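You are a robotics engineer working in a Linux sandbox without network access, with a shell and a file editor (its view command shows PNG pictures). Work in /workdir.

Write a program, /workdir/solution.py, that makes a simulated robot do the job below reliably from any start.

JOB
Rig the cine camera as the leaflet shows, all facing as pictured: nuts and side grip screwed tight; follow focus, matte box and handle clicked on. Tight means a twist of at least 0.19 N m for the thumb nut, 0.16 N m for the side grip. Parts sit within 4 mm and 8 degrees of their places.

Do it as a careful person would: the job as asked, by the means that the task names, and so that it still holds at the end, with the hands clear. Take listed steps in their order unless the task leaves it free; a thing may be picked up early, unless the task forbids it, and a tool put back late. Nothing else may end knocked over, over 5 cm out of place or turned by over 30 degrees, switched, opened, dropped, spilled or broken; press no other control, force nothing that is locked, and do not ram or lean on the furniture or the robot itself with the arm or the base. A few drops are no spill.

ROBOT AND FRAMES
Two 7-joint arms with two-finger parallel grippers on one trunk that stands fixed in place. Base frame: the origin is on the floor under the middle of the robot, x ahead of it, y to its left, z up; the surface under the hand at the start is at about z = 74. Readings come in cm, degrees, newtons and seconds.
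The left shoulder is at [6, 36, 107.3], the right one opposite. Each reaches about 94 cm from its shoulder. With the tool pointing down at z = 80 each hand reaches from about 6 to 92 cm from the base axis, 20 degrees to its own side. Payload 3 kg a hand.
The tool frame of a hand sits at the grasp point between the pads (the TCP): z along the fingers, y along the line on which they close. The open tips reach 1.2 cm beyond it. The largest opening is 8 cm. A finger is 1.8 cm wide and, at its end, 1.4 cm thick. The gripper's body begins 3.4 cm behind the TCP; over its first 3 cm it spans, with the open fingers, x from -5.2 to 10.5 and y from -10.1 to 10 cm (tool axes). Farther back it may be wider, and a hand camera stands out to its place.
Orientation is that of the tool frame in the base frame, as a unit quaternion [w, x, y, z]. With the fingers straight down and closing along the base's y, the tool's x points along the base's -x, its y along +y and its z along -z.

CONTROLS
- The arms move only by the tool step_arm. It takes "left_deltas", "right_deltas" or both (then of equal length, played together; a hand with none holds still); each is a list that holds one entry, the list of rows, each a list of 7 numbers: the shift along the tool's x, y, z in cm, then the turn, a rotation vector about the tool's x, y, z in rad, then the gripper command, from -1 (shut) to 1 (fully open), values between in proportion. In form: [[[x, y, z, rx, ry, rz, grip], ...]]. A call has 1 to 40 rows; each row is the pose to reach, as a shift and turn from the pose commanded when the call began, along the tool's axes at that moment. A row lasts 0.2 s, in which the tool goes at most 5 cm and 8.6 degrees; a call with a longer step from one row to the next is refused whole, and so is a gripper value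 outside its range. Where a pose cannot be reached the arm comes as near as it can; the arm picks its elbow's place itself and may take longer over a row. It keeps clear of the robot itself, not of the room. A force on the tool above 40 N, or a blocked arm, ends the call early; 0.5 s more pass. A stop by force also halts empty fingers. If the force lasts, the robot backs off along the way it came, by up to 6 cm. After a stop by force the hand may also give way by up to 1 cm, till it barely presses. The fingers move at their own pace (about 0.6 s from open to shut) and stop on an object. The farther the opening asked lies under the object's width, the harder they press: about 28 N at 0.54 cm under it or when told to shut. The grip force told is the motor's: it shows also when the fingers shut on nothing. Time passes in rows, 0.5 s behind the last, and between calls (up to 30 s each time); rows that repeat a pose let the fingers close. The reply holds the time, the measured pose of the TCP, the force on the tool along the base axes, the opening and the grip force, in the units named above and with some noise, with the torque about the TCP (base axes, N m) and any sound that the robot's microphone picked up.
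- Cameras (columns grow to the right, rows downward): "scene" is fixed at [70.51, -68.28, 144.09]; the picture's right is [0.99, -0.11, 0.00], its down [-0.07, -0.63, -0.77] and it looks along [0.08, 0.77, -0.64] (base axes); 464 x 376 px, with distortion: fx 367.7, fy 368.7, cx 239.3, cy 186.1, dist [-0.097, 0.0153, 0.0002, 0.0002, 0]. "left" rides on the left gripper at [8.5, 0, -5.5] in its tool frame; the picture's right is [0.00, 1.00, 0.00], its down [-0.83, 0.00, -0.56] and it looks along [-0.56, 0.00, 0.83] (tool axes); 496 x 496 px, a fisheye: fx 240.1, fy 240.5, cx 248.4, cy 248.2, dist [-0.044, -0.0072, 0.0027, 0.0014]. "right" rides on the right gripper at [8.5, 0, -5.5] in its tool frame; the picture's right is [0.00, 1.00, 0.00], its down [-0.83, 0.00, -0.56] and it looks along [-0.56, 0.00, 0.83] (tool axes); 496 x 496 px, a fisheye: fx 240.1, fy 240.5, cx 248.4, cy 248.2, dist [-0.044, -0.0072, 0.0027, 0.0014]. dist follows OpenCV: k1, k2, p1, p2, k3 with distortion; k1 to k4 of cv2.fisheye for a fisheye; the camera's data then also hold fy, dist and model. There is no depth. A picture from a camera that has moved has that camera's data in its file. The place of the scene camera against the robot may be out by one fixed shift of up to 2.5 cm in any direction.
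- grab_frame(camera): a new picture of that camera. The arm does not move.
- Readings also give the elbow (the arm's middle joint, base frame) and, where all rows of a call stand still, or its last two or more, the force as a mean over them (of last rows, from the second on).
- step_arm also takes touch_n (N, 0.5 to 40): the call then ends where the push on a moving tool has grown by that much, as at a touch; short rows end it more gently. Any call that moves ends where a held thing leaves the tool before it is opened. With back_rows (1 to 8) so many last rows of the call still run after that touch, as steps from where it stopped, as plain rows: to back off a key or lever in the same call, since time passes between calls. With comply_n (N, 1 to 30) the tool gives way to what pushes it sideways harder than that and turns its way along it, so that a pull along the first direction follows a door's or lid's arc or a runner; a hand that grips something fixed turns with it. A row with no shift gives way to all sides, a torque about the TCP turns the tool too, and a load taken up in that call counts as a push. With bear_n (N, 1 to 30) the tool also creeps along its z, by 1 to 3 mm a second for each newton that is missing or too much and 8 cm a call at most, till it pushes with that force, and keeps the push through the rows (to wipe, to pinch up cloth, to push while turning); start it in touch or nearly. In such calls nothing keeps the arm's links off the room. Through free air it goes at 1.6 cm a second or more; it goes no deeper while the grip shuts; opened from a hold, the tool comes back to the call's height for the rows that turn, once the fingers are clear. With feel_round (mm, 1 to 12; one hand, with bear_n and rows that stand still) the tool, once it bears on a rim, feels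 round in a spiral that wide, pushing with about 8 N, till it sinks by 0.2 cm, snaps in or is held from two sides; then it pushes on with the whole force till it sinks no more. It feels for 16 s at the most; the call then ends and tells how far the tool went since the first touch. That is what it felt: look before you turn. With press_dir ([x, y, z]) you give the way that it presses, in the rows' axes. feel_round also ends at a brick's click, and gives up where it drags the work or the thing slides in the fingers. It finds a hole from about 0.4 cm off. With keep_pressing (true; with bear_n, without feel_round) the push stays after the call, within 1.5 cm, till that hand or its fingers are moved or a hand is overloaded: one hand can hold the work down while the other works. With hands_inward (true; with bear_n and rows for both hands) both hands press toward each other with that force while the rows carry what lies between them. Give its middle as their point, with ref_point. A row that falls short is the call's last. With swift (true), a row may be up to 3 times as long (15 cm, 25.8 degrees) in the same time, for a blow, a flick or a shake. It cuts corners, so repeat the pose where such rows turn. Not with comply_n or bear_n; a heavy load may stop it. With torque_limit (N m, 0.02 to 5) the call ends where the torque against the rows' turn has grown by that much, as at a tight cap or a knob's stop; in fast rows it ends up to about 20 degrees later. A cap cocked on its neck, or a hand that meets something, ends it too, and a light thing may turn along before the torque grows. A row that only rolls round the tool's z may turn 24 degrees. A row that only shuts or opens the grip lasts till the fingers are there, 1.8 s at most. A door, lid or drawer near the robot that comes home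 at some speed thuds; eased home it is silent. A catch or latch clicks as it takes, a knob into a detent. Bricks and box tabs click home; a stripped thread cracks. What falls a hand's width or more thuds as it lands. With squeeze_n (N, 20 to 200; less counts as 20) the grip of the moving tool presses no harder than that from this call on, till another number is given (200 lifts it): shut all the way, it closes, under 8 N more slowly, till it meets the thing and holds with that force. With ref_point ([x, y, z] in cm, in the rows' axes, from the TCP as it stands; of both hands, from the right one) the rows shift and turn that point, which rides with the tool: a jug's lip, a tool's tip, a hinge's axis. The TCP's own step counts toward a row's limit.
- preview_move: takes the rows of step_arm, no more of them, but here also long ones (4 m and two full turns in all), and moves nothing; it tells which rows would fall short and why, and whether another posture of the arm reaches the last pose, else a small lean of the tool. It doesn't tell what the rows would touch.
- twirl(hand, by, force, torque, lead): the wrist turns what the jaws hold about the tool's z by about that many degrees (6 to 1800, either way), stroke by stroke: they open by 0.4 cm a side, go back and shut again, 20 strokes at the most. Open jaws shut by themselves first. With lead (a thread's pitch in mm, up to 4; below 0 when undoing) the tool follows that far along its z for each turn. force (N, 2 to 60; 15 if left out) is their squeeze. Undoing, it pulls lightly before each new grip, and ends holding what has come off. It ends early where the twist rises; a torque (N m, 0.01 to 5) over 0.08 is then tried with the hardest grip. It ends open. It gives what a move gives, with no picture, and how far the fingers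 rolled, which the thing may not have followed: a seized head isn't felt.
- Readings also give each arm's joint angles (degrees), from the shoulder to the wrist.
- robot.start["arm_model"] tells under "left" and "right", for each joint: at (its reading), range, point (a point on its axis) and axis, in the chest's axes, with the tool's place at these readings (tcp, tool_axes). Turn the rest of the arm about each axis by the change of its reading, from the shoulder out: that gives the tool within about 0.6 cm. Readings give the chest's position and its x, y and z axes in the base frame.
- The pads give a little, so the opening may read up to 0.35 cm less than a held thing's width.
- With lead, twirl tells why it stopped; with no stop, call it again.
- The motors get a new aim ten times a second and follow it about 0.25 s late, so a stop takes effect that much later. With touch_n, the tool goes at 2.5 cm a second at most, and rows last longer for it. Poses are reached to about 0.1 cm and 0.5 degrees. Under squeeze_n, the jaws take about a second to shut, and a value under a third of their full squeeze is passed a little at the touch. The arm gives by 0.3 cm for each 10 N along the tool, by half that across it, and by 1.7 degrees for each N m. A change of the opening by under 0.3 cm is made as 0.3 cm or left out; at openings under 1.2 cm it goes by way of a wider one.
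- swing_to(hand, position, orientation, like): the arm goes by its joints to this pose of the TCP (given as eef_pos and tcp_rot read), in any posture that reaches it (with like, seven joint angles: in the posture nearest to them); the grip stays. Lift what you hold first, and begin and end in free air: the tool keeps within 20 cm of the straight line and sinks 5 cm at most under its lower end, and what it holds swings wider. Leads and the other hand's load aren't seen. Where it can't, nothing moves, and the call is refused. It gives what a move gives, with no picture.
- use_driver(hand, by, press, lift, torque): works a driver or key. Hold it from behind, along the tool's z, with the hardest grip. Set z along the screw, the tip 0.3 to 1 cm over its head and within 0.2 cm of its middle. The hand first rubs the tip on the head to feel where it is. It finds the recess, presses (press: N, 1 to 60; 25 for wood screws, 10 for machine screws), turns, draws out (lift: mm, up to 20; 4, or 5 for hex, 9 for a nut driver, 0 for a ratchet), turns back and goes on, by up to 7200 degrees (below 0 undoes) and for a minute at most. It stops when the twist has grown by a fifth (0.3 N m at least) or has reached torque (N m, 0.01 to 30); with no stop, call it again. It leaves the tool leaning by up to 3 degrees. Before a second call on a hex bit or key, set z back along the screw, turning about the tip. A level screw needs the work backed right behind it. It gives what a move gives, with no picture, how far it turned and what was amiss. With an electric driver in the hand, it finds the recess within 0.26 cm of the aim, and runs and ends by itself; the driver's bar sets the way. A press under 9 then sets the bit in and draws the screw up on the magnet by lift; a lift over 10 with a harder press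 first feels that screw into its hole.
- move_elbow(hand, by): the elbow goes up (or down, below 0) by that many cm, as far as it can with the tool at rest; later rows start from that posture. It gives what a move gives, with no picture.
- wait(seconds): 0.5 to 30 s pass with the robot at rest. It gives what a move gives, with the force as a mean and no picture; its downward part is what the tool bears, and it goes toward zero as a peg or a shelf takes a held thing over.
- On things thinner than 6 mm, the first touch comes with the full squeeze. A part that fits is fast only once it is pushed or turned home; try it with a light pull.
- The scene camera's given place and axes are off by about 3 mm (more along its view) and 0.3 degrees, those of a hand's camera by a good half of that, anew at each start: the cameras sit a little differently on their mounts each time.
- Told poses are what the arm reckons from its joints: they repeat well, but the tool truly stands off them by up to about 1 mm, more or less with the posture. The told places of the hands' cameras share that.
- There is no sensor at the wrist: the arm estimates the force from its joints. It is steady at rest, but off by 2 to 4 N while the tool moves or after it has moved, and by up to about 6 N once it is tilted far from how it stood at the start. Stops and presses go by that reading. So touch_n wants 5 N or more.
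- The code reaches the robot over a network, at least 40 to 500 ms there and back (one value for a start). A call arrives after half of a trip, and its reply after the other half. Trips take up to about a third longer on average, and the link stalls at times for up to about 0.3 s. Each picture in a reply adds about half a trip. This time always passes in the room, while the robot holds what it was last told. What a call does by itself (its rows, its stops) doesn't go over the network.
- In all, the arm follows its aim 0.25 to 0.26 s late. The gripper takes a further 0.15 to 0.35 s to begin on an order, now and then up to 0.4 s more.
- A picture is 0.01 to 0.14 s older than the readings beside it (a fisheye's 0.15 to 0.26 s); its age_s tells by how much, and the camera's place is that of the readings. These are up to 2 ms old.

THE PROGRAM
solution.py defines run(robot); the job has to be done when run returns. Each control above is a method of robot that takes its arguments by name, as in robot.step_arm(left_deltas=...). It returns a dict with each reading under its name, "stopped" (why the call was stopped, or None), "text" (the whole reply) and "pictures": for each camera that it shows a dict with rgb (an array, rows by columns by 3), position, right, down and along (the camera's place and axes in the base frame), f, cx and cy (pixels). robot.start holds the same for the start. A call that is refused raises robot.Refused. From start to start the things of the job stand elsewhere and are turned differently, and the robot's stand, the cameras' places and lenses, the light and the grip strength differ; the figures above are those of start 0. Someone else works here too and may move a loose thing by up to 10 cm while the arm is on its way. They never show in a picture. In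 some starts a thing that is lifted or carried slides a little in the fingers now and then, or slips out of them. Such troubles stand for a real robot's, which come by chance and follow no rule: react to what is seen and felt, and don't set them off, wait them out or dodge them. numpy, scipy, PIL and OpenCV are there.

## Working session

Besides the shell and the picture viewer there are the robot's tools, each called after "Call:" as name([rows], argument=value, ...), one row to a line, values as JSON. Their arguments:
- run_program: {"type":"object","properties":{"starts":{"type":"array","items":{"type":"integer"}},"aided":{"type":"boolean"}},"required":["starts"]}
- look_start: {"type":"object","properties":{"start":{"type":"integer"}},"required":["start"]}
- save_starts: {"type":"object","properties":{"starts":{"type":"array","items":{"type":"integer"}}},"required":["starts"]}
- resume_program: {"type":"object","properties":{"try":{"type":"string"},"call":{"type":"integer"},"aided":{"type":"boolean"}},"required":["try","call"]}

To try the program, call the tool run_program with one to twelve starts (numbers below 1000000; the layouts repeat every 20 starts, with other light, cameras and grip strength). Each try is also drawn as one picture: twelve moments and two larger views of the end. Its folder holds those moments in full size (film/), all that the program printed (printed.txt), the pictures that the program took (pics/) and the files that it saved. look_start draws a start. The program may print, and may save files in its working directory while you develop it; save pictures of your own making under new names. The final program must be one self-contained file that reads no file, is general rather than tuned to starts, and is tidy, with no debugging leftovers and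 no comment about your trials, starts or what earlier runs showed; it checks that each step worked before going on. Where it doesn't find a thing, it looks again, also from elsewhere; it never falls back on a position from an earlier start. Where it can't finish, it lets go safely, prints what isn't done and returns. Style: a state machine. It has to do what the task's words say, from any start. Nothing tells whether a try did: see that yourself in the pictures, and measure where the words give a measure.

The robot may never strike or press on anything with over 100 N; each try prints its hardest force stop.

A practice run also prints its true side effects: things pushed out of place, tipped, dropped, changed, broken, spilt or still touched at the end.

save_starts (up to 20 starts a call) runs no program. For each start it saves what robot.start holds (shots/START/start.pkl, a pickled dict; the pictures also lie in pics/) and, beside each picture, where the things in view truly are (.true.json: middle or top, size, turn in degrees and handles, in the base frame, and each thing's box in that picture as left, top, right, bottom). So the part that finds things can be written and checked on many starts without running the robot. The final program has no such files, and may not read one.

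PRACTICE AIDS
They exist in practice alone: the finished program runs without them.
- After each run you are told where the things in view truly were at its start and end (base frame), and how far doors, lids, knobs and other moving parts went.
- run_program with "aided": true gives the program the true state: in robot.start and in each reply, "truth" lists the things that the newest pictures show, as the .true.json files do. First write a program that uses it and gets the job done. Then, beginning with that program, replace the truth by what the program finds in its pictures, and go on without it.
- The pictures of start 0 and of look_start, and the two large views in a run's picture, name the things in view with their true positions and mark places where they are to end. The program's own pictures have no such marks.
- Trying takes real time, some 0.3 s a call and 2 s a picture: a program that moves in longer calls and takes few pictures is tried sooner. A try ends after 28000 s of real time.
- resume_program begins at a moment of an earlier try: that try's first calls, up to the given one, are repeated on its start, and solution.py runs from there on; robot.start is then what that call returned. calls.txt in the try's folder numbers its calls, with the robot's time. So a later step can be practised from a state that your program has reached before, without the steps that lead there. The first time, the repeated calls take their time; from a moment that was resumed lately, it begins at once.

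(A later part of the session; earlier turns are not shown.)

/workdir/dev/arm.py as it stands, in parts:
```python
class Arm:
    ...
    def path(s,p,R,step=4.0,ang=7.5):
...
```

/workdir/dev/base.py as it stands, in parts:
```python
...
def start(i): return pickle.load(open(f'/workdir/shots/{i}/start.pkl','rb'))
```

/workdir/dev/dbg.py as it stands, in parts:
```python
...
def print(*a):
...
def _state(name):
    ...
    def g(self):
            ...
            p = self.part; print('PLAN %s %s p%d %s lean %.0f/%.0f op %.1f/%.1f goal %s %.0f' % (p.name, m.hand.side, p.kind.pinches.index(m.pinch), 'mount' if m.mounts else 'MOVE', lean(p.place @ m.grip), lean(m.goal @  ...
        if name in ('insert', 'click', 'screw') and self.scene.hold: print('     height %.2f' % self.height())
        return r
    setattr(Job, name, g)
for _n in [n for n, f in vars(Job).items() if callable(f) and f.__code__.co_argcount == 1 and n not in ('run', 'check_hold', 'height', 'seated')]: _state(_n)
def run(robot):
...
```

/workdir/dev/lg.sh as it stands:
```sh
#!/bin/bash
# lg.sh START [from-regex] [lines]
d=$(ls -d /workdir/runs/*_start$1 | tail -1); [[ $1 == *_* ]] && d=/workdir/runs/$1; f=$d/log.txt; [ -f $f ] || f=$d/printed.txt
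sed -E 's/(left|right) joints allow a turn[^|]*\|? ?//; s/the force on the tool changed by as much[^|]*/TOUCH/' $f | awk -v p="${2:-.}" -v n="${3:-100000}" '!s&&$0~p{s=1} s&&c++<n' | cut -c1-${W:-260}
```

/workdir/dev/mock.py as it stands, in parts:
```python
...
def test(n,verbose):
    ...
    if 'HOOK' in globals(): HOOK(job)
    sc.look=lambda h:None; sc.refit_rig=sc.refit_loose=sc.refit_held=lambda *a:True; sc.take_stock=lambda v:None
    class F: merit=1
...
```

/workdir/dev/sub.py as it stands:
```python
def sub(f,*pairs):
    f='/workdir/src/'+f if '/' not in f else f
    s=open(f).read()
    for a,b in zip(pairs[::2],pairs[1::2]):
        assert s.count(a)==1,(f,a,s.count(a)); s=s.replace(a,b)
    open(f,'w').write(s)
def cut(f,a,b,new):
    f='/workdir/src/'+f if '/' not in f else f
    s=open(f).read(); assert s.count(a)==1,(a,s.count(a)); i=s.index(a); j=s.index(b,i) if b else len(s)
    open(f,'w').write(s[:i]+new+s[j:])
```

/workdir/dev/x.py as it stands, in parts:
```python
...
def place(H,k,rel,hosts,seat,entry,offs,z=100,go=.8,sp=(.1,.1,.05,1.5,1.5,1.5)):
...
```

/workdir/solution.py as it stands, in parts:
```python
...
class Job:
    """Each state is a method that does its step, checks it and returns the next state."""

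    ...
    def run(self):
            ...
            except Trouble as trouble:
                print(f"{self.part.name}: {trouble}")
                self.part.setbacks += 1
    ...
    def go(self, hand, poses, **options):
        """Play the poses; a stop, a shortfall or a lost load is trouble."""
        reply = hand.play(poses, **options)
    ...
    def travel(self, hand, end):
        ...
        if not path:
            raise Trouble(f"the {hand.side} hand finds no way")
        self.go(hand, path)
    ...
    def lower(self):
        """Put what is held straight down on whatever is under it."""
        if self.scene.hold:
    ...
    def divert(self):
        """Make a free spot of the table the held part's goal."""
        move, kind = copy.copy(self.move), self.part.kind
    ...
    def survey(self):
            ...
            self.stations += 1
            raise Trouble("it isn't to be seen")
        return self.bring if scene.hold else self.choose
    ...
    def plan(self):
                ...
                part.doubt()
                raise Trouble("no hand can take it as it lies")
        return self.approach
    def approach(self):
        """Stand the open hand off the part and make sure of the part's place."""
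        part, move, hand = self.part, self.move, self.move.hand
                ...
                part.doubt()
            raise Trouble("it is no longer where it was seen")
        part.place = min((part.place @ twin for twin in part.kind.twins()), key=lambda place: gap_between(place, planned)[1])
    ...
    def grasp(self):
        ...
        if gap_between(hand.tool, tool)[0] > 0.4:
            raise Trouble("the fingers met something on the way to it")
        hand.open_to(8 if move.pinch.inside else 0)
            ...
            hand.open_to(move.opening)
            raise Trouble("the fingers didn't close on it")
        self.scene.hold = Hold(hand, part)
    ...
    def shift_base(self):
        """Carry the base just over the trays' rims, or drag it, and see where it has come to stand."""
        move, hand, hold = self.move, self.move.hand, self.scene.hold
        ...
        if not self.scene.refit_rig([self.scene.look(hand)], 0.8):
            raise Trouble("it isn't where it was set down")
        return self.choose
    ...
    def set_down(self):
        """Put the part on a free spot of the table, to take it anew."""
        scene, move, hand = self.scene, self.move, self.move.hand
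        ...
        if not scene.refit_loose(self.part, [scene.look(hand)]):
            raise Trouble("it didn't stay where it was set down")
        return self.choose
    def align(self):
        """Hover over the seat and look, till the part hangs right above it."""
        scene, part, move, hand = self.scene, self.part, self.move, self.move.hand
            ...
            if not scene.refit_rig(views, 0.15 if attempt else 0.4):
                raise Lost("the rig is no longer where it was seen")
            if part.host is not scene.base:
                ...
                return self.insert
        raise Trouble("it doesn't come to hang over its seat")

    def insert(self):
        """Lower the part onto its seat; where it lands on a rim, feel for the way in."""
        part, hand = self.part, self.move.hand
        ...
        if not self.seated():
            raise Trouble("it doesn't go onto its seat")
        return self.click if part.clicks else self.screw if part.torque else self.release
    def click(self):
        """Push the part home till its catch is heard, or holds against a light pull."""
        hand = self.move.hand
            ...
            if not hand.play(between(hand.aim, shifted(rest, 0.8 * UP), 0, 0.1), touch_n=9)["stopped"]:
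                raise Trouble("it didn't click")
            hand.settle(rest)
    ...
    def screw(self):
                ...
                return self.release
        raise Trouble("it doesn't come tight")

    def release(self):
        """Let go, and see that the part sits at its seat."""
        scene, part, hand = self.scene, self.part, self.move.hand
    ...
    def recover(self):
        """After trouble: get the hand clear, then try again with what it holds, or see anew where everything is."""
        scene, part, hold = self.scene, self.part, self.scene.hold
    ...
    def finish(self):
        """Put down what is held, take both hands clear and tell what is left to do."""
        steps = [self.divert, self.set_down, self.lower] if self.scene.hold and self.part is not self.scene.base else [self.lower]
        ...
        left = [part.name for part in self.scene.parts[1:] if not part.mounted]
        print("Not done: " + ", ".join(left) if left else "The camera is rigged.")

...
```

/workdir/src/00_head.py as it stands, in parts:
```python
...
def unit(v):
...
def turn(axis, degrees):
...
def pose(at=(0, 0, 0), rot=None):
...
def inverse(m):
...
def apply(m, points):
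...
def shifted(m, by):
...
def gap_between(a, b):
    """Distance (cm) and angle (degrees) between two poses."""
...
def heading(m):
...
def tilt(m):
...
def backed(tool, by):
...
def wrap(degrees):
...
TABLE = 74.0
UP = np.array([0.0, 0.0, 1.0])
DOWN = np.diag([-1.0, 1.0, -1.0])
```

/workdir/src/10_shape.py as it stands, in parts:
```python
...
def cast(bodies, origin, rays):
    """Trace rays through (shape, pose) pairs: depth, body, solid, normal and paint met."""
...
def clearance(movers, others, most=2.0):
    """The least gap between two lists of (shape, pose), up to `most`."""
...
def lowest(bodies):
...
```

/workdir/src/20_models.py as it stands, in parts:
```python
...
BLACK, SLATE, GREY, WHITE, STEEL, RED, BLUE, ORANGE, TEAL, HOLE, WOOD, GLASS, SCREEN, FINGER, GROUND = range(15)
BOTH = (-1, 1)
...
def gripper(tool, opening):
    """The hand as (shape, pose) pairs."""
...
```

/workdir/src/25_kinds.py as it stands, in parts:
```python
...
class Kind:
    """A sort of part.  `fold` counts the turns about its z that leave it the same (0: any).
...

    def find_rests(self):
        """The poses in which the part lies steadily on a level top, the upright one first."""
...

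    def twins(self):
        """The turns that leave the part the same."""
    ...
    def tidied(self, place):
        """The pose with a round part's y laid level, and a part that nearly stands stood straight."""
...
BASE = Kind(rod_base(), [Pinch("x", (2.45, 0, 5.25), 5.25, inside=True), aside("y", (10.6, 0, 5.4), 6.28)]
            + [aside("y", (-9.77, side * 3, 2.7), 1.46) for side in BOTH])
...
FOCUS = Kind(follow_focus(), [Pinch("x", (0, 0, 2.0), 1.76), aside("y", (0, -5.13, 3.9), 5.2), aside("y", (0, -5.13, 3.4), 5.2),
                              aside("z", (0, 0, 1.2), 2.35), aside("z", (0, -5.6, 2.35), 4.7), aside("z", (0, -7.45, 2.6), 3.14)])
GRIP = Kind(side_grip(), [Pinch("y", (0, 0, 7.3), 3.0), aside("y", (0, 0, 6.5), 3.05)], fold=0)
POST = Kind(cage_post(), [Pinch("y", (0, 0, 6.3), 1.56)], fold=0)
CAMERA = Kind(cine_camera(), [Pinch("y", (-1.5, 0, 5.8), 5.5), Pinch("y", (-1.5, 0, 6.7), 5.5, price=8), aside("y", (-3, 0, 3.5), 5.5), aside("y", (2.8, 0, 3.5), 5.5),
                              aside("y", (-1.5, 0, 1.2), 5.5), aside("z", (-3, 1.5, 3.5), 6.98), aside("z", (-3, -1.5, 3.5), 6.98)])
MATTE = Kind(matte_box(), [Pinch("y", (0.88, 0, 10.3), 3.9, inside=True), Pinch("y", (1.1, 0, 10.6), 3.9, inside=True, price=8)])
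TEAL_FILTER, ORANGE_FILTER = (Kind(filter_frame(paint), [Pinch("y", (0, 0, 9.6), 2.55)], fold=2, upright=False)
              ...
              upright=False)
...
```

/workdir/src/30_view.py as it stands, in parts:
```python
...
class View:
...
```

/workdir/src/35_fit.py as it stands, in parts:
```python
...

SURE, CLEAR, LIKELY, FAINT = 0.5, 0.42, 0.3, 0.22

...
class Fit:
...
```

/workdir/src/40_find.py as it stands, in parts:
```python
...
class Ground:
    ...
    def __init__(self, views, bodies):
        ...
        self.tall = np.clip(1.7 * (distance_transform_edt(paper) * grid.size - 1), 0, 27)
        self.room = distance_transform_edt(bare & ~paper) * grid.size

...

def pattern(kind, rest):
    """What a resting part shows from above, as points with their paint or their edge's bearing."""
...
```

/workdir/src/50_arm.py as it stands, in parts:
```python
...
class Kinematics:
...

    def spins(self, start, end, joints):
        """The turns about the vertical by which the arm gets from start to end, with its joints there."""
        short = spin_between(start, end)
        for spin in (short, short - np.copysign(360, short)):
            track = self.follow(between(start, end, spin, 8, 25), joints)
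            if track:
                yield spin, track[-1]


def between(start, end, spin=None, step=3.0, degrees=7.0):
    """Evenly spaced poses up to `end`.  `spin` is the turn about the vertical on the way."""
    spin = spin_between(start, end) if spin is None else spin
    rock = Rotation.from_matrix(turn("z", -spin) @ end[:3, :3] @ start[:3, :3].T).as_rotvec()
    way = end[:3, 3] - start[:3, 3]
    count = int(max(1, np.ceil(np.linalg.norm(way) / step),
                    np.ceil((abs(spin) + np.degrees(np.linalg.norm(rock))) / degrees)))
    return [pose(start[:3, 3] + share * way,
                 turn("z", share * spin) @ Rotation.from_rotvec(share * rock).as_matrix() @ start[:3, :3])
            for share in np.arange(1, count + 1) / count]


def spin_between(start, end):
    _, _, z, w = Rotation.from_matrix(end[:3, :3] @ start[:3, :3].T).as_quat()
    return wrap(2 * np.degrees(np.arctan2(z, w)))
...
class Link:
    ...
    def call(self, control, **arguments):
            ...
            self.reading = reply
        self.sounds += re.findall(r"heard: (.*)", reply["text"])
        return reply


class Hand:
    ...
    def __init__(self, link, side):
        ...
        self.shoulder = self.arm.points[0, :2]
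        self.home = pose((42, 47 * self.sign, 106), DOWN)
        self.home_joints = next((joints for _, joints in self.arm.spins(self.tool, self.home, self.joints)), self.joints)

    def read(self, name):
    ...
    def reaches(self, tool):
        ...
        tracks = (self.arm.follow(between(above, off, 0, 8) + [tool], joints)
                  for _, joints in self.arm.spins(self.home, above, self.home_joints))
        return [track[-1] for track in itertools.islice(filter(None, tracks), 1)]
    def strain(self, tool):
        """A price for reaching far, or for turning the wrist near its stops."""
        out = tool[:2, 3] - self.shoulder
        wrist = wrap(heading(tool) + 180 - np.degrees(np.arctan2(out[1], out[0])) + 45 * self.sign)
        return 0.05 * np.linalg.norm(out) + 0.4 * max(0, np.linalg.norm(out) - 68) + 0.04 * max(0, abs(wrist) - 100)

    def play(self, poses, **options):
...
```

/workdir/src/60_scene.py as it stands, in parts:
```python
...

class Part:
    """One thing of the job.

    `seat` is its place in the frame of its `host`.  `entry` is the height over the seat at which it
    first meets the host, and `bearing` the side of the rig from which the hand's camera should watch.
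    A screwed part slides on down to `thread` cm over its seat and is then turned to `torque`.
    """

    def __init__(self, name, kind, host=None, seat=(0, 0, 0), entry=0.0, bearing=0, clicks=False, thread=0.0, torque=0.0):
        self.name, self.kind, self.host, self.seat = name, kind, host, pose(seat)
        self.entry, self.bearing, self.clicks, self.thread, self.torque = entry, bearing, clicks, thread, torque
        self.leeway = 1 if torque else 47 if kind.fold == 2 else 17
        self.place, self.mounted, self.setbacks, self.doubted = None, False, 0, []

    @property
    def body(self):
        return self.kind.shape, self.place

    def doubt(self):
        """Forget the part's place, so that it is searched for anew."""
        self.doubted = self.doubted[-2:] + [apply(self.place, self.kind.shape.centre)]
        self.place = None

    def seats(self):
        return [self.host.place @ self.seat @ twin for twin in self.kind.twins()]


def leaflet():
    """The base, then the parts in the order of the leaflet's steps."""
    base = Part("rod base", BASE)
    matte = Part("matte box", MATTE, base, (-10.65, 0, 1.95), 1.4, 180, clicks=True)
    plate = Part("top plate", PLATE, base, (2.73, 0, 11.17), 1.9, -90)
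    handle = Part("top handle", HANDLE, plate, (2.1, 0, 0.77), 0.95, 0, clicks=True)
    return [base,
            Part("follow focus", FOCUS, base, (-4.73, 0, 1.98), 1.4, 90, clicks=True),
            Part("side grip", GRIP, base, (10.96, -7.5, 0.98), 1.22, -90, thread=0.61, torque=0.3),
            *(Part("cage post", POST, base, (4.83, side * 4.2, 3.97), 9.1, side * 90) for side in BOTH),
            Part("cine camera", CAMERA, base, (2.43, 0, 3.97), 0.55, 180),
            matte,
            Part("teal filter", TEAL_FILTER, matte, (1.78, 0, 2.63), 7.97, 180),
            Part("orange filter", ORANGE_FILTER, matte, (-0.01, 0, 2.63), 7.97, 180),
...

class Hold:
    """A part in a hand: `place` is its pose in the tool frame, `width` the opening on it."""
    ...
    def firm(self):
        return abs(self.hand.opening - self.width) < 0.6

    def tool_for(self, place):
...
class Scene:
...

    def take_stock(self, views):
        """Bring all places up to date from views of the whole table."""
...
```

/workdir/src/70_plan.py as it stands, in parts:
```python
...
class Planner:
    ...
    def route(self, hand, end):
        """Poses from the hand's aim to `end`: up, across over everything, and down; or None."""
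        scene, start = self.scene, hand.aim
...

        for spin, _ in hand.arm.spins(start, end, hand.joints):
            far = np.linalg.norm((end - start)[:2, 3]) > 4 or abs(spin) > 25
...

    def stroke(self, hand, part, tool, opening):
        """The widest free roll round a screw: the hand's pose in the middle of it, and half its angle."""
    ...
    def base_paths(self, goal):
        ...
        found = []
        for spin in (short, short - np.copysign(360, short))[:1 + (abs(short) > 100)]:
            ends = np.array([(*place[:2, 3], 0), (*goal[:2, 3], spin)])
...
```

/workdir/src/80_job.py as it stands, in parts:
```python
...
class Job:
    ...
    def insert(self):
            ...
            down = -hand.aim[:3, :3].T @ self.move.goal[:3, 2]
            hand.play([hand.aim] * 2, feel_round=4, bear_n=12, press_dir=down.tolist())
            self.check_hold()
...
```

```bash
cd /workdir && cat > /tmp/d1.py <<'EOF'
import sys; sys.path.insert(0,'/workdir/dev')
import mock
from mock import *
def HOOK(job):
    r=job.planner.route
    def route(hand,end):
        p=r(hand,end)
        if p is None:
            print('from',np.round(hand.aim[:3,3]),np.round(np.degrees(hand.joints)),'to',np.round(end[:3,3]),np.round(end[:3,2],2),heading(end))
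            print([(round(s),np.round(np.degrees(j))) for s,j in hand.arm.spins(hand.aim,end,hand.joints)])
            print([np.round(np.degrees(j)) for j in hand.reaches(backed(end,-7))])
            sh=spin_between(hand.aim,end); j=hand.joints
            for T in between(hand.aim,end,sh,8,25):
                j=hand.arm.solve(T,j); print(np.round(T[:3,3]),np.round(np.degrees(j)),round(hand.arm.slack(j)))
            sc=job.scene; b=gripper(end,hand.opening); print('clear',clearance(b,sc.bodies(),3),lowest(b),sc.ground.headroom(b))
            raise SystemExit
        return p
    job.planner.route=route
mock.HOOK=HOOK; test(29,False)
EOF
OMP_NUM_THREADS=1 python3 /tmp/d1.py
```

```text
start 29
   rod base r p0 MOVE lean 0/0 op 4.3/4.3 goal [54. -7. 74.] -90 cam -101 (1.2s) from [58. -9.] 101 n31 inside True
   follow focus l p2 MOVE lean 41/60 op 7.2/7.2 goal [44. 44. 74.] 30 cam -60 (0.2s)
from [ 42.  47. 106.] [-11. -30.  -6. 150.  -3.  60. -14.] to [39. 41. 82.] [ 0.05 -0.66 -0.75] 108.64085289838103
[]
[array([ -18.,   19.,    4.,  152.,   70.,   42., -156.])]
[ 41.  46. 101.] [ -9. -31.  -8. 160.   2.  45. -33.] 14
[41. 45. 96.] [ -2. -28. -17. 167.  12.  32. -58.] 7
[40. 43. 91.] [ 13. -21. -33. 168.  29.  27. -90.] 6
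[40. 42. 87.] [  28.   -8.  -49.  162.   51.   35. -126.] 12
[39. 41. 82.] [  13.   12.  -35.  154.   62.   54. -152.] 20
clear 3 79.41279035535806 inf
```

```bash
cd /workdir && cat > /tmp/e3.py <<'EOF'
import sys; sys.path.insert(0,'dev')
from sub import *
cut('50_arm.py','    def spins(self','def spin_between','''    def spins(self, start, end, joints):
        """The joint angles in which the arm comes from start to end, turning either way round."""
        tracks = (self.follow(between(start, end, spin, 8, 25), joints) for spin in both_ways(spin_between(start, end)))
        return (track[-1] for track in tracks if track)


def between(start, end, spin=None, step=3.0, degrees=7.0, bow=0.0):
    """Evenly spaced poses up to `end`.  `spin` is the turn about the vertical, `bow` a swerve on the way."""
    spin = spin_between(start, end) if spin is None else spin
    rock = Rotation.from_matrix(turn("z", -spin) @ end[:3, :3] @ start[:3, :3].T).as_rotvec()
    way = end[:3, 3] - start[:3, 3]
    count = int(max(1, np.ceil((np.linalg.norm(way) + 4 * np.linalg.norm(bow)) / step),
                    np.ceil((abs(spin) + np.degrees(np.linalg.norm(rock))) / degrees)))
    return [pose(start[:3, 3] + share * way + 4 * share * (1 - share) * bow,
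                 turn("z", share * spin) @ Rotation.from_rotvec(share * rock).as_matrix() @ start[:3, :3])
            for share in np.arange(1, count + 1) / count]


def both_ways(spin):
    return spin, spin - np.copysign(360, spin)


''')
sub('50_arm.py','''        self.home = pose((42, 47 * self.sign, 106), DOWN)
        self.home_joints = next((joints for _, joints in self.arm.spins(self.tool, self.home, self.joints)), self.joints)
''','''        self.home = pose((46, 47 * self.sign, 106), DOWN)
        self.home_joints = next(self.arm.spins(self.tool, self.home, self.joints), self.joints)
''','for _, joints in self.arm.spins(self.home','for joints in self.arm.spins(self.home',
'''        """A price for reaching far, or for turning the wrist near its stops."""
        out = tool[:2, 3] - self.shoulder
        wrist = wrap(heading(tool) + 180 - np.degrees(np.arctan2(out[1], out[0])) + 45 * self.sign)
        return 0.05 * np.linalg.norm(out) + 0.4 * max(0, np.linalg.norm(out) - 68) + 0.04 * max(0, abs(wrist) - 100)
''','''        """A price for reaching far, for a cramped elbow, and for turning the wrist near its stops."""
        out = tool[:2, 3] - self.shoulder
        reach, elbow = np.linalg.norm(out), np.linalg.norm(backed(tool, 25)[:2, 3] - self.shoulder)
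        wrist = wrap(heading(tool) + 180 - np.degrees(np.arctan2(out[1], out[0])) + 45 * self.sign)
        return 0.05 * reach + 0.4 * max(0, reach - 68) + 0.3 * max(0, 34 - elbow) + 0.04 * max(0, abs(wrist) - 100)
''')
cut('70_plan.py','        for spin, _ in hand.arm.spins(start, end, hand.joints):','    def stroke','''        outward = np.r_[unit((start + end)[:2, 3] / 2 - hand.shoulder), 0]
        for bow, spin in itertools.product((0, 10, -10), both_ways(spin_between(start, end))):
            far = np.linalg.norm((end - start)[:2, 3]) > 4 or abs(spin) > 25 or bow
            misses = 0
            for height in np.arange(min(start[2, 3], end[2, 3]), 120, 2.0):
                first, last = (shifted(tool, max(0, height - tool[2, 3]) * UP) for tool in (start, end))
                across = between(first, last, spin, step, 8, bow * outward)
                if misses < 4 and all(clear(tool, TABLE + (11.5 if far else 1.5)) for tool in [first, last] + across):
                    path = between(start, first, 0, step) + [first] + across + [last] + between(last, end, 0, 3) + [end]
                    if hand.arm.follow(path, hand.joints, 6):
                        return path
                    misses += 1
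        return None

''')
sub('70_plan.py','''        cost = 0.5 * np.maximum(np.linalg.norm(cells - hand.shoulder, axis=-1) - 64, 0) - np.minimum(free, 12) \\
''','''        cost = 0.5 * np.maximum(np.abs(np.linalg.norm(cells - hand.shoulder, axis=-1) - 56) - 8, 0) - np.minimum(free, 12) \\
''','''for spin in (short, short - np.copysign(360, short))[:1 + (abs(short) > 100)]:''','''for spin in both_ways(short)[:1 + (abs(short) > 100)]:''')
EOF
python3 /tmp/e3.py;  OMP_NUM_THREADS=1 OPENBLAS_NUM_THREADS=1 timeout 550 python3 dev/mock.py 29 38 32 20 22 23 24 28 30 33 35 39 2>&1 | grep -v "battery\|top plate . p[01] mount" | cut -c1-150
```

```text
start 29
   rod base r p0 MOVE lean 0/0 op 4.3/4.3 goal [54. -7. 74.] -90 cam -101 (1.2s) from [58. -9.] 101 n31 inside True
   follow focus l p2 MOVE lean 41/60 op 7.2/7.2 goal [51. 48. 74.] 0 cam -90 (0.2s)
The camera is rigged.
   sim 593 cpu 7
start 38
   rod base l p0 MOVE lean 0/0 op 4.3/4.3 goal [58. 10. 74.] -80 cam 85 (1.5s) from [80. 10.] 105 n36 inside True
   follow focus l p5 MOVE lean 23/24 op 5.1/5.1 goal [60. 61. 75.] -6 cam -106 (0.3s)
   follow focus l p2 MOVE lean 31/60 op 7.2/7.2 goal [58. 62. 74.] 180 cam 80 (0.1s)
The camera is rigged.
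   sim 651 cpu 7
start 32
   rod base r p0 MOVE lean 0/0 op 4.3/4.3 goal [61. -3. 74.] -90 cam 172 (0.9s) from [66. -4.] 8 n19 inside True
   follow focus l p1 MOVE lean 15/15 op 7.2/7.2 goal [57. 46. 74.] -90 cam 180 (0.3s)
   matte box l p1 MOVE lean 46/2 op 3.0/3.0 goal [65. 42. 74.] -90 cam 180 (0.1s)
   matte box l p0 mount lean 43/0 op 3.0/3.0 goal [61.  8. 76.] -90 cam -180 (0.0s)
The camera is rigged.
   sim 613 cpu 7
start 20
   rod base l p3 MOVE lean 0/0 op 3.5/3.5 goal [70.  6. 74.] 7 cam -180 (1.1s) from [80.  4.] 7 n10 inside False
   rod base l p0 MOVE lean 0/0 op 4.3/4.3 goal [63.  8. 74.] -80 cam 3 (1.0s) from [70.  6.] 7 n18 inside True
   follow focus l p1 MOVE lean 15/15 op 7.2/7.2 goal [74. 60. 74.] -90 cam 170 (0.3s)
The camera is rigged.
   sim 606 cpu 9
start 22
   rod base r p0 MOVE lean 0/0 op 4.3/4.3 goal [54. -1. 74.] -90 cam -159 (1.2s) from [66. -5.] 159 n21 inside True
   follow focus l p1 MOVE lean 15/15 op 7.2/7.2 goal [53. 53. 74.] -90 cam 180 (0.3s)
The camera is rigged.
   sim 589 cpu 8
start 23
   rod base r p0 MOVE lean 0/0 op 4.3/4.3 goal [56. -7. 74.] -90 cam 166 (1.3s) from [ 67. -18.] -166 n18 inside True
   follow focus l p1 MOVE lean 15/15 op 7.2/7.2 goal [57. 43. 74.] -90 cam 180 (0.5s)
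The camera is rigged.
   sim 595 cpu 10
start 24
   rod base r p0 MOVE lean 0/0 op 4.3/4.3 goal [58.  2. 74.] -90 cam 170 (1.3s) from [57. -2.] 10 n21 inside True
   follow focus l p1 MOVE lean 15/15 op 7.2/7.2 goal [53. 50. 74.] -90 cam 180 (0.5s)
The camera is rigged.
   sim 592 cpu 9
start 28
   rod base l p0 MOVE lean 0/0 op 4.3/4.3 goal [53. 10. 74.] -90 cam -9 (1.1s) from [62. 14.] 9 n19 inside True
   follow focus l p1 MOVE lean 0/0 op 7.2/7.2 goal [53. 64. 74.] -90 cam -0 (0.4s)
   follow focus l p0 mount lean 0/0 op 3.8/2.3 goal [53. 15. 76.] -90 cam -90 (0.1s)
   matte box l p1 MOVE lean 0/0 op 3.0/3.0 goal [55. 64. 74.] -90 cam 180 (2.7s)
The camera is rigged.
   sim 617 cpu 10
start 30
   rod base l p0 MOVE lean 0/0 op 4.3/4.3 goal [63. 10. 74.] -80 cam -84 (1.3s) from [71.  8.] 94 n35 inside True
   follow focus l p1 MOVE lean 15/15 op 7.2/7.2 goal [64. 60. 74.] -90 cam 170 (0.3s)
   follow focus l p0 mount lean 0/0 op 3.8/2.3 goal [63. 15. 76.] -80 cam -90 (0.1s)
   top handle r p0 mount lean 15/15 op 4.1/4.1 goal [64.  6. 86.] -80 cam 180 (0.3s)
The camera is rigged.
   sim 589 cpu 7
start 33
   rod base r p0 MOVE lean 0/0 op 4.3/4.3 goal [56. -4. 74.] -90 cam 138 (1.3s) from [55. -3.] 42 n25 inside True
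   follow focus l p1 MOVE lean 15/15 op 7.2/7.2 goal [64. 46. 74.] -90 cam 180 (0.4s)
The camera is rigged.
   sim 587 cpu 8
start 35
   rod base l p0 MOVE lean 0/0 op 4.3/4.3 goal [61.  2. 74.] -90 cam 19 (1.3s) from [75.  4.] -19 n18 inside True
   follow focus l p1 MOVE lean 15/15 op 7.2/7.2 goal [64. 53. 74.] -90 cam 180 (0.3s)
   matte box l p1 MOVE lean 0/0 op 3.0/3.0 goal [65. 53. 74.] -90 cam 180 (2.9s)
   thumb nut r p0 MOVE lean 15/15 op 3.0/4.5 goal [ 55. -48.  74.] 0 cam -30 (0.6s)
The camera is rigged.
   sim 644 cpu 11
start 39
   rod base l p0 MOVE lean 0/0 op 4.3/4.3 goal [54.  1. 74.] -90 cam 82 (1.1s) from [66.  0.] 98 n32 inside True
   follow focus l p1 MOVE lean 15/15 op 7.2/7.2 goal [53. 53. 74.] -90 cam -180 (0.3s)
The camera is rigged.
   sim 589 cpu 8
```

```bash
cd /workdir && W=420 bash dev/lg.sh 021_start27 'GRASP: top plate' 9; grep -h -i "slid\|slip\|left the" runs/0{19,20,21,22}_start*/log.txt runs/0{19,20}_start*/printed.txt | cut -c1-300 | head; cat dev/t11.py dev/r11.sh
```

```text
GRASP: top plate t560 cpu41
   #282 t561 r n1  -> [54.81, -44.69, 82.15] w8.01 F[2, 1, 3] Tz-0.13 yaw76 
   #283 t564 r n16 {'touch_n': 7} -> [55.24, -43.26, 76.38] w8.01 F[2, 2, 4] Tz-0.12 yaw76 
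   #284 t566 r n1  -> [55.23, -43.26, 76.4] w6.94 F[2, 2, 3] Tz-0.08 yaw75 
   #285 t568 r n4  -> [55.2, -43.21, 78.81] w6.94 F[1, 1, -1] Tz-0.26 yaw75 
ALIGN: top plate t568 cpu41
   #286 t572 r n22  -> [55.59, -7.7, 91.91] w1.85 F[3, 2, 1] Tz-0.05 yaw179 stopped in row 20 (right hand): the held thing left the tool; the commanded pose is now the measured one
top plate: it slipped out of the fingers
RECOVER: top plate t572 cpu41
   #112 t375 r n12  -> [46.13, -18.18, 94.47] w0.00 F[0, 0, 1] heard: thud | stops so far: 1, the hardest at 40 N | stopped in row 8 (right hand): the held thing left the tool; the commanded pose is now the measured one
side grip: it slipped out of the fingers
   #94 t321 r n0 {'hand': 'right', 'by': 720, 'force': 20, 'torque': 0.3, 'lead': 1.5} -> [46.75, -11.89, 84.01] w4.12 F[1, -1, 0] fingers rolled: 680.0 | strokes: 6 | stopped: it turns too hard, or the strokes slip, at about 0.27 N m
   #114 t379 r n13  -> [50.62, -9.13, 91.86] w0.00 F[-1, 0, 1] stopped in row 3 (right hand): the held thing left the tool; the commanded pose is now the measured one
side grip: it slipped out of the fingers
   #167 t481 r n15  -> [49.26, -9.17, 91.39] w0.00 F[-1, 0, 0] stopped in row 3 (right hand): the held thing left the tool; the commanded pose is now the measured one
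side grip: it slipped out of the fingers
   #113 t404 r n12  -> [46.77, -10.34, 94.31] w0.00 F[-1, 0, 0] stops so far: 1, the hardest at 40 N | stopped in row 4 (right hand): the held thing left the tool; the commanded pose is now the measured one
side grip: it slipped out of the fingers
   #143 t462 r n19  -> [42.94, -9.54, 95.23] w0.00 F[0, 1, -2] stops so far: 1, the hardest at 40 N | stopped in row 3 (right hand): the held thing left the tool; the commanded pose is now the measured one
# take_stock on survey data: t11.py 22 23 020_start22 ...
from sv import *
import rv
KEY={'teal filter':'teal filter frame','orange filter':'orange filter frame','battery':'brick battery','microphone':'camera microphone'}
def data(a):
    if '_' not in a: return survey(int(a))
    vs=[rv.load(a,k) for k in range(8)]; th=[]
    for v in vs:
        v.balance([])
        for t in v.truth:
            if not any(t['name']==u['name'] and np.abs(np.array(t['centre'])-u['centre']).max()<.3 for u in th): th.append(t)
    for side in('left','right'):
        h=Hand.__new__(Hand); h.mount=Hand.MOUNT; own=[conv(v) for v in vs if v.d['side']==side]
        for v in own: v.hand=h; v.opening=v.d['hands'][side=='right'][1]
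        h.calibrate(own)
        for v in vs:
            if v.d['side']==side: v.place=v.tool@h.mount
    return vs,th
def conv(v):
    w=View.__new__(View); w.__dict__.update(v.__dict__); return w
tot=[]
for a in sys.argv[1:]*(__name__=="__main__"):
    vs,th=data(a); vs=[conv(v) for v in vs]; tr=true_poses(th); t0=time.time()
    sc=Scene.__new__(Scene); sc.parts=leaflet(); sc.base=sc.parts[0]; sc.ground=sc.hold=None
    sc.take_stock(vs); dt=time.time()-t0; line=[]
    for p in sc.parts:
        k=TRUE_NAMES[KEY.get(p.name,p.name)]
        if p.place is None: line.append('!!%s None'%k); continue
        c=apply(p.place,TRUE_CENTRE[k]); K=p.kind
        e=min(((np.linalg.norm(apply(T,TRUE_CENTRE[k])-c),abs(wrap(heading(T)-heading(p.place))) if t<20 and K.fold==1 else 0,abs(t-tilt(p.place))) for n,T,t in tr if n==k),default=(9,9,9))
        bad=e[0]>.4 or e[1]>4 or e[2]>4
        f=sc.fit(p,p.place,nearest_views(vs,c),(.05,.05,.05,.5,.5,.5)); tot.append((f.score,f.agreement))
        if bad or f.merit<.5: line.append('%s%s %.0f*%.0f%s'%('!!' if bad else '',k[:3],100*f.score,100*f.agreement,' (%.1f %.0f %.0f)'%e if bad else ''))
    print(a,'%.0fs'%dt,', '.join(line),flush=True)
if tot: print(np.mean(tot,0))
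export OMP_NUM_THREADS=1 OPENBLAS_NUM_THREADS=1; (python3 dev/t11.py 22 23 24 28 29 30 020_start21 020_start22 > /tmp/a.txt 2>&1 &  python3 dev/t11.py 32 33 35 38 39 20 020_start24 020_start39 > /tmp/b.txt 2>&1; wait); cat /tmp/a.txt /tmp/b.txtls: cannot access '/workdir/runs/*_start021_start27': No such file or directory
grep: runs/019_start*/log.txt: No such file or directory
```

```bash
cd /workdir && cat > dev/ins.py <<'EOF'
# insertion table: ins.py 022_start27 ...
import sys,re,glob
rows={}
for a in sys.argv[1:]:
    for d in sorted(glob.glob(f'/workdir/runs/{a}*')):
        L=open(d+'/log.txt').read().split('\n')
        for i,l in enumerate(L):
            if l.startswith('INSERT'):
                name=l[8:].rsplit(' t',1)[0]; blk=[]
                for m in L[i+1:]:
                    if not m.startswith(' '): break
                    blk.append(m)
                t=' '.join(blk); fr=[m for m in blk if 'feel_round' in m]; s='.'
                if fr:
                    w=re.search(r'first touch: (\[.*?\])',fr[0]); s='F'+('!' if 'sank' not in fr[0] else '')+(str([round(x*10) for x in eval(w[1])]).replace(' ','') if w else '')
                h=re.search(r'height (\S+)',t); rows.setdefault(name,[]).append(s+(' %s'%h[1] if h else ' X')+''.join('<%s>'%x.strip() for x in re.findall(r'heard: ([a-z, ]*)',t)))
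for k,v in rows.items(): print('%-14s'%k,' | '.join(v))
EOF
python3 dev/ins.py 022; grep -h -A3 "^RELEASE" runs/022_start*/log.txt | grep -c . ; grep -h -A4 "^RELEASE" runs/022_start*/log.txt | grep " fit " | awk '{print $2,$3,$4,$5}' | sed 's/ moved.*//' | sort | awk '{k=$1; if($2!~/\*/)k=k" "$2; a[k]=a[k]" "$NF} END{for(k in a)print k,a[k]}'
```

```text
follow focus   . 0.28 | . 0.16 | . 0.24
side grip      . 0.47 | . 0.55 | . 0.47
cage post      . 0.06 | . 0.09 | . 0.06 | . 0.11 | . 0.06 | . 0.06
cine camera    . -0.01 | . 0.26 | . 0.07
matte box      . 0.15 | . 0.11 | . 0.17
teal filter    . 0.02 | . -0.00 | . 0.05
orange filter  . 0.01 | . -0.01 | . 0.03
top plate      . -0.01 | . -0.01 | . 0.05
thumb nut      . 0.67 | . 0.68 | . 0.65 | F[0,0,-1] 0.57 | . 0.63 | F[-1,-1,-4] 0.59
microphone     F[0,0,-8] 0.07 | . 0.07 | . 0.03
battery        . -0.04 | . -0.01 | . -0.00
top handle     . 0.22 | . 0.22 | F[0,0,-7] 0.23
field monitor  F[2,0,-10] -0.07 | F[2,0,-10] -0.09 | F![-1,0,0] -0.10
224
battery  0.74*0.89 0.75*0.94 0.75*0.95
matte box  0.67*0.98 0.71*0.92 0.74*0.97
field monitor  0.67*0.82 0.81*0.89
side grip  0.74*0.96 0.76*0.96 0.76*0.98
top handle  0.60*0.84 0.63*0.82 0.65*0.85
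cage post  0.55*0.94 0.64*0.93 0.68*0.94 0.73*0.94 0.77*0.92 0.81*0.95
top plate  0.65*0.95 0.68*0.84 0.70*0.93
teal filter  0.58*0.91 0.61*0.87 0.67*0.92
microphone  0.71*0.91 0.71*0.91 0.75*0.93
follow focus  0.42*0.79 0.44*0.83 0.45*0.79
thumb nut  0.76*0.94 0.78*0.97 0.78*0.98 0.79*0.94 0.79*0.98 0.82*0.95
orange filter  0.35*0.76 0.37*0.92 0.54*0.81
cine camera  0.67*0.98 0.73*0.96 0.73*0.98
```

```bash
cd /workdir && for s in 27 32; do W=170 bash dev/lg.sh $s 'APPROACH: field' 30 | grep -v "view\|^[A-Z]" | tail -n +3 | head -20; done
```

```text
     fit field monitor 0.81*0.83 moved [0.06, 0.01, -0.14] [-0.0, 0.1, 0.6] ERR [0.02, -0.03, -0.14] yaw 0.2 tilt 0.1/0.0
   #687 t1162 r n1  -> [69.56, -42.97, 86.32] w3.58 F[1, 2, 1] Tz-0.09 yaw180 
   #688 t1166 r n15 {'touch_n': 7} -> [69.57, -42.98, 80.32] w3.58 F[2, 1, 2] Tz-0.09 yaw180 
   #689 t1167 r n1  -> [69.57, -42.98, 80.32] w1.57 F[2, 1, 2] Tz-0.10 yaw180 
   #690 t1168 r n4  -> [69.57, -42.98, 82.74] w1.57 F[0, 0, -2] Tz-0.25 yaw180 
   #691 t1173 r n21  -> [56.15, -9.81, 101.45] w1.57 F[-1, 0, 0] Tz-0.25 yaw179 
     refit_rig rod base 0.57*0.78 moved [-0.02, 0.04, 0.0] [0.1, -0.0, 0.0] ERR [0.02, 0.01, 0.01] yaw -0.0 tilt 0.1/0.0
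     fit top handle 0.73*0.93 moved [-0.02, -0.02, 0.02] [0.1, -0.0, 0.3] ERR [-0.1, -0.06, -0.07] yaw 0.3 tilt 0.2/0.0
     refit_held field monitor 0.69 0.71 moved [0.21, 0.06, 0.0] [0.1, -1.3, -0.2] ERR [0.12, -0.01, -0.11] yaw 0.4 tilt 1.1/0.0
   #693 t1176 r n7 {'touch_n': 8} -> [55.68, -9.91, 98.55] w1.57 F[2, 0, 2] Tz-0.10 yaw179 
     refit_rig rod base 0.55*0.78 moved [-0.02, 0.02, 0.01] [-0.0, 0.0, 0.0] ERR [0.01, 0.02, 0.02] yaw 0.0 tilt 0.1/0.0
     fit top handle 0.71*0.93 moved [0.01, -0.01, 0.03] [0.1, 0.0, 0.3] ERR [-0.11, -0.05, -0.03] yaw 0.6 tilt 0.3/0.0
     refit_held field monitor 0.67 0.67 moved [0.0, -0.0, -0.01] [-0.0, 0.3, -0.0] ERR [0.12, -0.01, -0.12] yaw -0.4 tilt 0.3/1.0
   #695 t1177 r n2  -> [55.7, -9.92, 98.35] w1.57 F[2, 1, 3] Tz-0.01 yaw-180 
   #696 t1179 r n13 {'touch_n': 7} -> [55.66, -9.97, 97.94] w1.57 F[3, 1, 4] Tz0.03 yaw-180 stopped in row 7 (right hand): TOUCH
   #697 t1184 r n2 {'feel_round': 4, 'bear_n': 12, 'press_dir': [-0.02, -0.0, 1.0]} -> [55.8, -10.03, 96.95] w1.57 F[3, 3, 2] Tz-0.10 yaw180 the right tool went since the
     height -0.07
   #698 t1186 r n1  -> [55.8, -10.04, 96.95] w3.58 F[3, 2, 2] Tz-0.07 yaw180 
   #699 t1187 r n6  -> [55.88, -10.02, 103.92] w3.58 F[1, 3, 1] Tz-0.20 yaw180 
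     fit field monitor 0.81*0.87 moved [0.23, 0.09, -0.06] [-0.1, -0.1, 0.8] ERR [-0.0, -0.07, -0.06] yaw 0.0 tilt 0.1/0.0
   #701 t1234 r n1  -> [74.56, -43.02, 86.33] w3.60 F[0, 0, 2] Tz0.00 yaw180 
   #702 t1238 r n15 {'touch_n': 7} -> [74.48, -43.01, 80.28] w3.60 F[1, 1, 0] Tz0.07 yaw180 
   #703 t1239 r n1  -> [74.48, -43.01, 80.28] w1.57 F[1, 1, 0] Tz0.07 yaw180 
   #704 t1240 r n4  -> [74.55, -43.04, 82.69] w1.57 F[-1, 1, -2] Tz0.06 yaw180 
   #705 t1245 r n21  -> [60.79, -7.75, 101.37] w1.57 F[-1, -1, -2] Tz-0.06 yaw179 
     refit_rig rod base 0.63*0.81 moved [-0.15, -0.04, 0.03] [0.1, 0.1, 0.1] ERR [-0.07, -0.02, 0.06] yaw -0.1 tilt 0.0/0.0
     fit top handle 0.81*0.89 moved [0.01, -0.0, 0.0] [0.1, -0.0, 0.1] ERR [-0.07, -0.09, -0.02] yaw -0.3 tilt 0.4/0.0
     refit_held field monitor 0.76 0.76 moved [0.16, 0.03, -0.03] [-0.2, -0.9, -0.4] ERR [0.1, -0.08, -0.1] yaw -0.0 tilt 0.7/1.0
   #707 t1248 r n7 {'touch_n': 8} -> [60.4, -7.93, 98.48] w1.57 F[0, 0, 0] Tz-0.01 yaw180 
     refit_rig rod base 0.62*0.81 moved [-0.01, 0.01, -0.0] [-0.0, 0.0, 0.0] ERR [-0.07, -0.01, 0.06] yaw -0.1 tilt 0.1/0.0
     fit top handle 0.81*0.90 moved [0.01, 0.0, 0.01] [0.1, -0.0, 0.2] ERR [-0.08, -0.08, -0.01] yaw -0.0 tilt 0.3/0.0
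     refit_held field monitor 0.76 0.74 moved [0.02, -0.0, -0.03] [-0.0, 0.0, 0.0] ERR [0.1, -0.05, -0.12] yaw -0.4 tilt 0.6/1.0
   #709 t1250 r n2  -> [60.43, -7.91, 98.3] w1.57 F[0, 1, -1] Tz0.03 yaw180 
   #710 t1252 r n13 {'touch_n': 7} -> [60.41, -7.9, 97.9] w1.57 F[-1, 1, 2] Tz0.06 yaw180 stopped in row 7 (right hand): TOUCH
   #711 t1257 r n2 {'feel_round': 4, 'bear_n': 12, 'press_dir': [-0.02, -0.01, 1.0]} -> [60.59, -7.96, 96.89] w1.57 F[1, 0, 1] Tz-0.03 yaw180 the right tool went since th
     height -0.09
   #712 t1258 r n1  -> [60.58, -7.96, 96.89] w3.57 F[1, 0, 0] Tz-0.02 yaw180 
   #713 t1260 r n7  -> [60.63, -7.91, 103.89] w3.57 F[0, 0, 0] Tz0.15 yaw180 
```

```bash
cd /workdir && cat > /tmp/e4.py <<'EOF'
import sys; sys.path.insert(0,'dev')
from sub import *
# ---- kinds
cut('25_kinds.py','    def find_rests(self):','    def twins(self):','''    def laid(self, down):
        """The pose in which the part touches a level top with the given side down."""
        rot = Rotation.align_vectors([-UP], [down])[0].as_matrix()
        span = self.shape.corners @ rot.T
        return pose(-np.r_[(span.min(0) + span.max(0))[:2] / 2, span[:, 2].min()], rot)

    def find_rests(self):
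        """The poses in which the part lies steadily on a level top, the upright one first."""
        hull = ConvexHull(self.shape.corners)
        depths = -hull.equations @ np.r_[self.mass, 1]
        downs = [-UP]
        for k in np.argsort(depths):
            down = hull.equations[k, :3]
            steady = depths[k] <= depths[hull.equations[:, :3] @ down > 0.97].min() + 1e-6
            inside = (hull.equations @ np.r_[self.mass + (depths[k] - 1e-3) * down, 1] < 0).all()
            if steady and inside and not any(self.alike(down, other, 23) for other in downs):
                downs.append(down)
        return [self.laid(down) for down in downs]

    def tumbles(self):
        """The rests, and poses all round in which the part might lean on other things."""
        downs = [-rest[2, :3] for rest in self.rests]
        for down in unit(np.random.default_rng(0).normal(size=(600, 3))):
            if not any(self.alike(down, other, 17) for other in downs):
                downs.append(down)
        return [self.laid(down) for down in downs]

    def alike(self, one, other, degrees):
        """Whether two directions in the part's frame are the same to it, within that angle."""
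        if not self.fold:
            return abs(np.arccos(np.clip(one[2], -1, 1)) - np.arccos(np.clip(other[2], -1, 1))) < np.radians(degrees)
        return max(one @ other, one * (-1, -1, 1) @ other if self.fold == 2 else 0) > np.cos(np.radians(degrees))

''')
# ---- search
cut('40_find.py','def pattern(kind, rest):',None,'''def pattern(kind, place):
    """What a part at that place shows from above, as points with their paint or their edge's bearing."""
    key, shape = place.tobytes(), kind.shape
    if key not in kind.patterns:
        random = np.random.default_rng(0)
        inner = apply(place, np.vstack([random.dirichlet(np.full(len(s.corners), 0.2), 6 + int(12 * s.radius)) @ s.corners
                                        for s in shape.solids]))
        eyes = [turn("z", bearing) @ (16, 0, 35) for bearing in range(0, 360, 45)]
        seen = np.array([cast([(shape, place)], eye, unit(inner - eye))[4] for eye in eyes])
        steady = {paint: random.permutation(inner[(seen == paint).sum(0) >= 7]) for paint in range(WOOD + 1)}
        spots = {paint: points[:int(2 * np.sqrt(len(points)))] for paint, points in steady.items() if len(points) > 3}
        above = View({"position": (0, 0, 200), "right": (1, 0, 0), "down": (0, -1, 0), "along": (0, 0, -1),
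                      "f": 2400, "cx": 0, "cy": 0, "dist": np.zeros(4), "rgb": 0})
        outline = Outline(above, shape, place, [], 50)
        bearings = np.degrees(np.arctan2(-outline.normals[:, 1], outline.normals[:, 0]))
        kind.patterns[key] = spots, np.c_[apply(place, outline.points), bearings]
    return kind.patterns[key]


class Search:
    """Looks for parts that rest on the table, by letting paints and edges vote."""
    CELL, PAD, TRIES = 0.5, 32, 10

    def __init__(self, views, ground, bodies, low=(30, -68), high=(98, 68)):
        self.views, self.grid, self.layers, self.pictures = views, Grid(low, high, self.CELL), {}, []
        self.on_table = ground.inland[ground.grid.index(self.grid.cells)]
        for view in views:
            soft = cv2.GaussianBlur(view.rgb, (0, 0), 1.2)[::2, ::2]
            pixels = 2.0 * np.indices(soft.shape[:2])[::-1].transpose(1, 2, 0)
            rays = view.rays(pixels[::2, ::2])
            depth = cast(view.bodies + bodies, view.place[:3, 3], rays.reshape(-1, 3))[0].reshape(rays.shape[:2])
            depth = cv2.resize(cv2.erode(np.minimum(depth, 200), np.ones((3, 3))), soft.shape[1::-1])
            tones = view.tones(soft)
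            likeness = [np.float32(1 / (1 + (mismatch(tones, paint, 0.7) / 5) ** 2)) for paint in range(WOOD + 1)]
            light = view.tones(cv2.blur(view.rgb, (3, 3)))[..., 0]
            specks = cv2.erode(light, disc(5) - np.pad(disc(4), 1)) - light
            likeness[HOLE] = np.float32(np.clip(cv2.dilate(specks, disc(4))[::2, ::2] / 0.5, 0, 1))
            self.pictures.append((np.float32(depth * view.shows(pixels, 4)), np.sqrt(soft / view.white + 0.03), likeness))

    def layer(self, level):
        """For one height: each paint's likeness, then the edges at four bearings, over all views."""
        if level not in self.layers:
            cells = self.grid.points(TABLE + 0.2 + level * self.CELL)
            total, weight = np.zeros((WOOD + 5,) + self.grid.shape, np.float32), 1e-7
            for view, (depth, root, likeness) in zip(self.views, self.pictures):
                pixels, sight = view.project(cells) / 2, cells - view.place[:3, 3]
                far = np.linalg.norm(sight, axis=-1)
                worth = (view.sample(depth, pixels) > far - 2) * (20 * sight[..., 2] / far ** 2) ** 2
                flat = view.sample(root, pixels)
                dx, dy = cv2.Sobel(flat, -1, 0, 1) / 4, cv2.Sobel(flat, -1, 1, 0) / 4
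                slopes = [np.linalg.norm(d, axis=-1) for d in (dx, (dx + dy) * 0.71, dy, (dy - dx) * 0.71)]
                edges = [np.clip((slopes[k] - 0.5 * slopes[k - 2] - 0.02) / 0.16, 0, 1) for k in range(4)]
                total += worth * np.array([view.sample(image, pixels) for image in likeness] + edges)
                weight = weight + worth
            self.layers[level] = np.pad(np.float32(total / weight), [(0, 0)] + [(self.PAD, self.PAD)] * 2)
        return self.layers[level]

    def steps(self, points):
        return np.round(points / self.CELL).astype(int) + (self.PAD, self.PAD, 0)

    def levels(self, points):
        """For each cell, the level on which a body with these points comes to rest."""
        return np.zeros(self.grid.shape, int)

    def tally(self, points, channels, levels):
        """For each cell, the mean of what the points meet when they are laid round it."""
        total = np.zeros(self.grid.shape, np.float32)
        for (i, j, level), channel in zip(self.steps(points), channels):
            total += self.layer(level)[channel, i:i + total.shape[0], j:j + total.shape[1]]
        return total / len(points)

    def guesses(self, kind, rest, weights):
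        """The best-voted poses of a part that lies in the given way, each with its vote."""
        spots, edges = pattern(kind, rest)
        wire = apply(rest, kind.shape.wire[::1 + len(kind.shape.wire) // 60])
        round_part = not kind.fold and abs(rest[2, 2]) > 0.98
        yaws = [0] if round_part else np.arange(0, 360, np.clip(45 / np.abs(edges[:, :2]).max(), 4, 12))
        best = np.zeros((3,) + self.grid.shape)
        for yaw in yaws:
            spin = turn("z", yaw).T
            levels, bearings = self.levels(wire @ spin), np.round((edges[:, 3] + yaw) / 45).astype(int) % 4
            votes = weights * self.tally(edges[:, :3] @ spin, WOOD + 1 + bearings, levels)
            for paint, points in spots.items():
                votes *= (0.05 + self.tally(points @ spin, [paint] * len(points), levels)) ** (1.5 / len(spots))
            better = votes > best[0]
            best[0, better], best[1, better], best[2, better] = votes[better], yaw, levels[better]
        for _ in range(6):
            cell = np.unravel_index(best[0].argmax(), self.grid.shape)
            at, (vote, yaw, level) = self.grid.cells[cell], best[:, cell[0], cell[1]]
            yield vote, pose((*at, TABLE + 0.2 + level * self.CELL), turn("z", yaw)) @ rest
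            best[0, np.linalg.norm(self.grid.cells - at, axis=-1) < 0.4 * kind.shape.radius + 0.5] = 0

    def weights(self, others):
        return np.where(self.on_table & ~self.grid.footprint(others), 1, 0.3)

    def fits(self, kind, rests, others):
        """Fits from the best guesses for a part that lies in one of these ways."""
        weights = self.weights(others)
        guesses = sorted((guess for rest in rests for guess in self.guesses(kind, rest, weights)), key=lambda guess: -guess[0])
        fits = [fit for vote, guess in guesses[:self.TRIES] if vote > 0.5 * guesses[0][0] for fit in self.tried(kind, guess, others)]
        for fit in fits:
            apart = clearance([(kind.shape, fit.place)], others, 0) > -0.3
            fit.merit *= 1 if apart and self.on_table[self.grid.index(apply(fit.place, kind.shape.centre))] else 0.4
        return fits

    def tried(self, kind, guess, others):
        """Fits from a guess and from its half turn."""
        shape = kind.shape
        views = nearest_views(self.views, apply(guess, shape.centre))
        if len(views) < 2:
            return []
        rock = 7 if kind.perch or tilt(guess) > 5 or guess[2, 3] > TABLE + 1 else 2
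        spread = np.array([0.4, 0.4, 0.3, rock, rock, 5])
        fits = [Fit(shape, guess, views, spread, others).judge(views, others)]
        flipped = fits[0].place @ pose(shape.centre, turn("z", 180)) @ pose(-shape.centre)
        if kind.fold == 1 and fits[0].score > 0.25 and flipped[2, :3] @ guess[2, :3] > 0.8:
            fits.append(Fit(shape, flipped, views, spread, others).judge(views, others))
        return fits


class Rummage(Search):
    """Looks round one spot for a part that has fallen, and may lie anyhow on whatever is there."""
    TRIES = 30

    def __init__(self, views, ground, bodies, spot):
        super().__init__(views, ground, bodies, spot[:2] - 16, spot[:2] + 16)
        self.volume = np.array([self.layer(level) for level in range(72)])
        eye = np.r_[spot[:2], 1e4]
        rays = unit(self.grid.points(TABLE) - eye)
        depth = cast(bodies + ground.rims, eye, rays.reshape(-1, 3))[0].reshape(self.grid.shape)
        self.relief = np.pad(np.maximum(eye[2] + depth * rays[..., 2] - TABLE - 0.2, 0), self.PAD)
        self.cells = np.tensordot((self.relief.shape[1], 1), np.indices(self.grid.shape), 1)

    def levels(self, points):
        i, j, _ = self.steps(points).T
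        under = self.relief.take(self.cells + (i * self.relief.shape[1] + j)[:, None, None]) - points[:, 2, None, None]
        return np.clip(np.round(under.max(0) / self.CELL), 0, 42).astype(int)

    def tally(self, points, channels, levels):
        i, j, level = self.steps(points).T
        offsets = np.ravel_multi_index((level, channels, i, j), self.volume.shape)
        return self.volume.take(self.cells + levels * self.volume[0].size + offsets[:, None, None]).mean(0)

    def weights(self, others):
        return np.where(self.on_table, 1, 0.3)
''')
sub('40_find.py','''        self.room = distance''','''        self.inland = (distance_transform_edt(self.top) * grid.size > 2.5) & (self.tall < 5)
        self.room = distance''')
# ---- parts
cut('60_scene.py','class Part:','class Hold:','''class Part:
    """One thing of the job.

    `seat` is its place in the frame of its `host`.  `entry` is the height over the seat at which it
    first meets the host, and `bearing` the side of the rig from which the hand's camera should watch.
    A screwed part slides on down to THREAD over its seat, takes `winding` degrees to get there, and
    is tight at `torque`.
    """

    def __init__(self, name, kind, host=None, seat=(0, 0, 0), entry=0.0, bearing=0, clicks=False, winding=0, torque=0.0):
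        self.name, self.kind, self.host, self.seat = name, kind, host, pose(seat)
        self.entry, self.bearing, self.clicks, self.winding, self.torque = entry, bearing, clicks, winding, torque
        self.thread = 0.6 if winding else 0.0
        self.leeway = 1 if winding else 47 if kind.fold == 2 else 17
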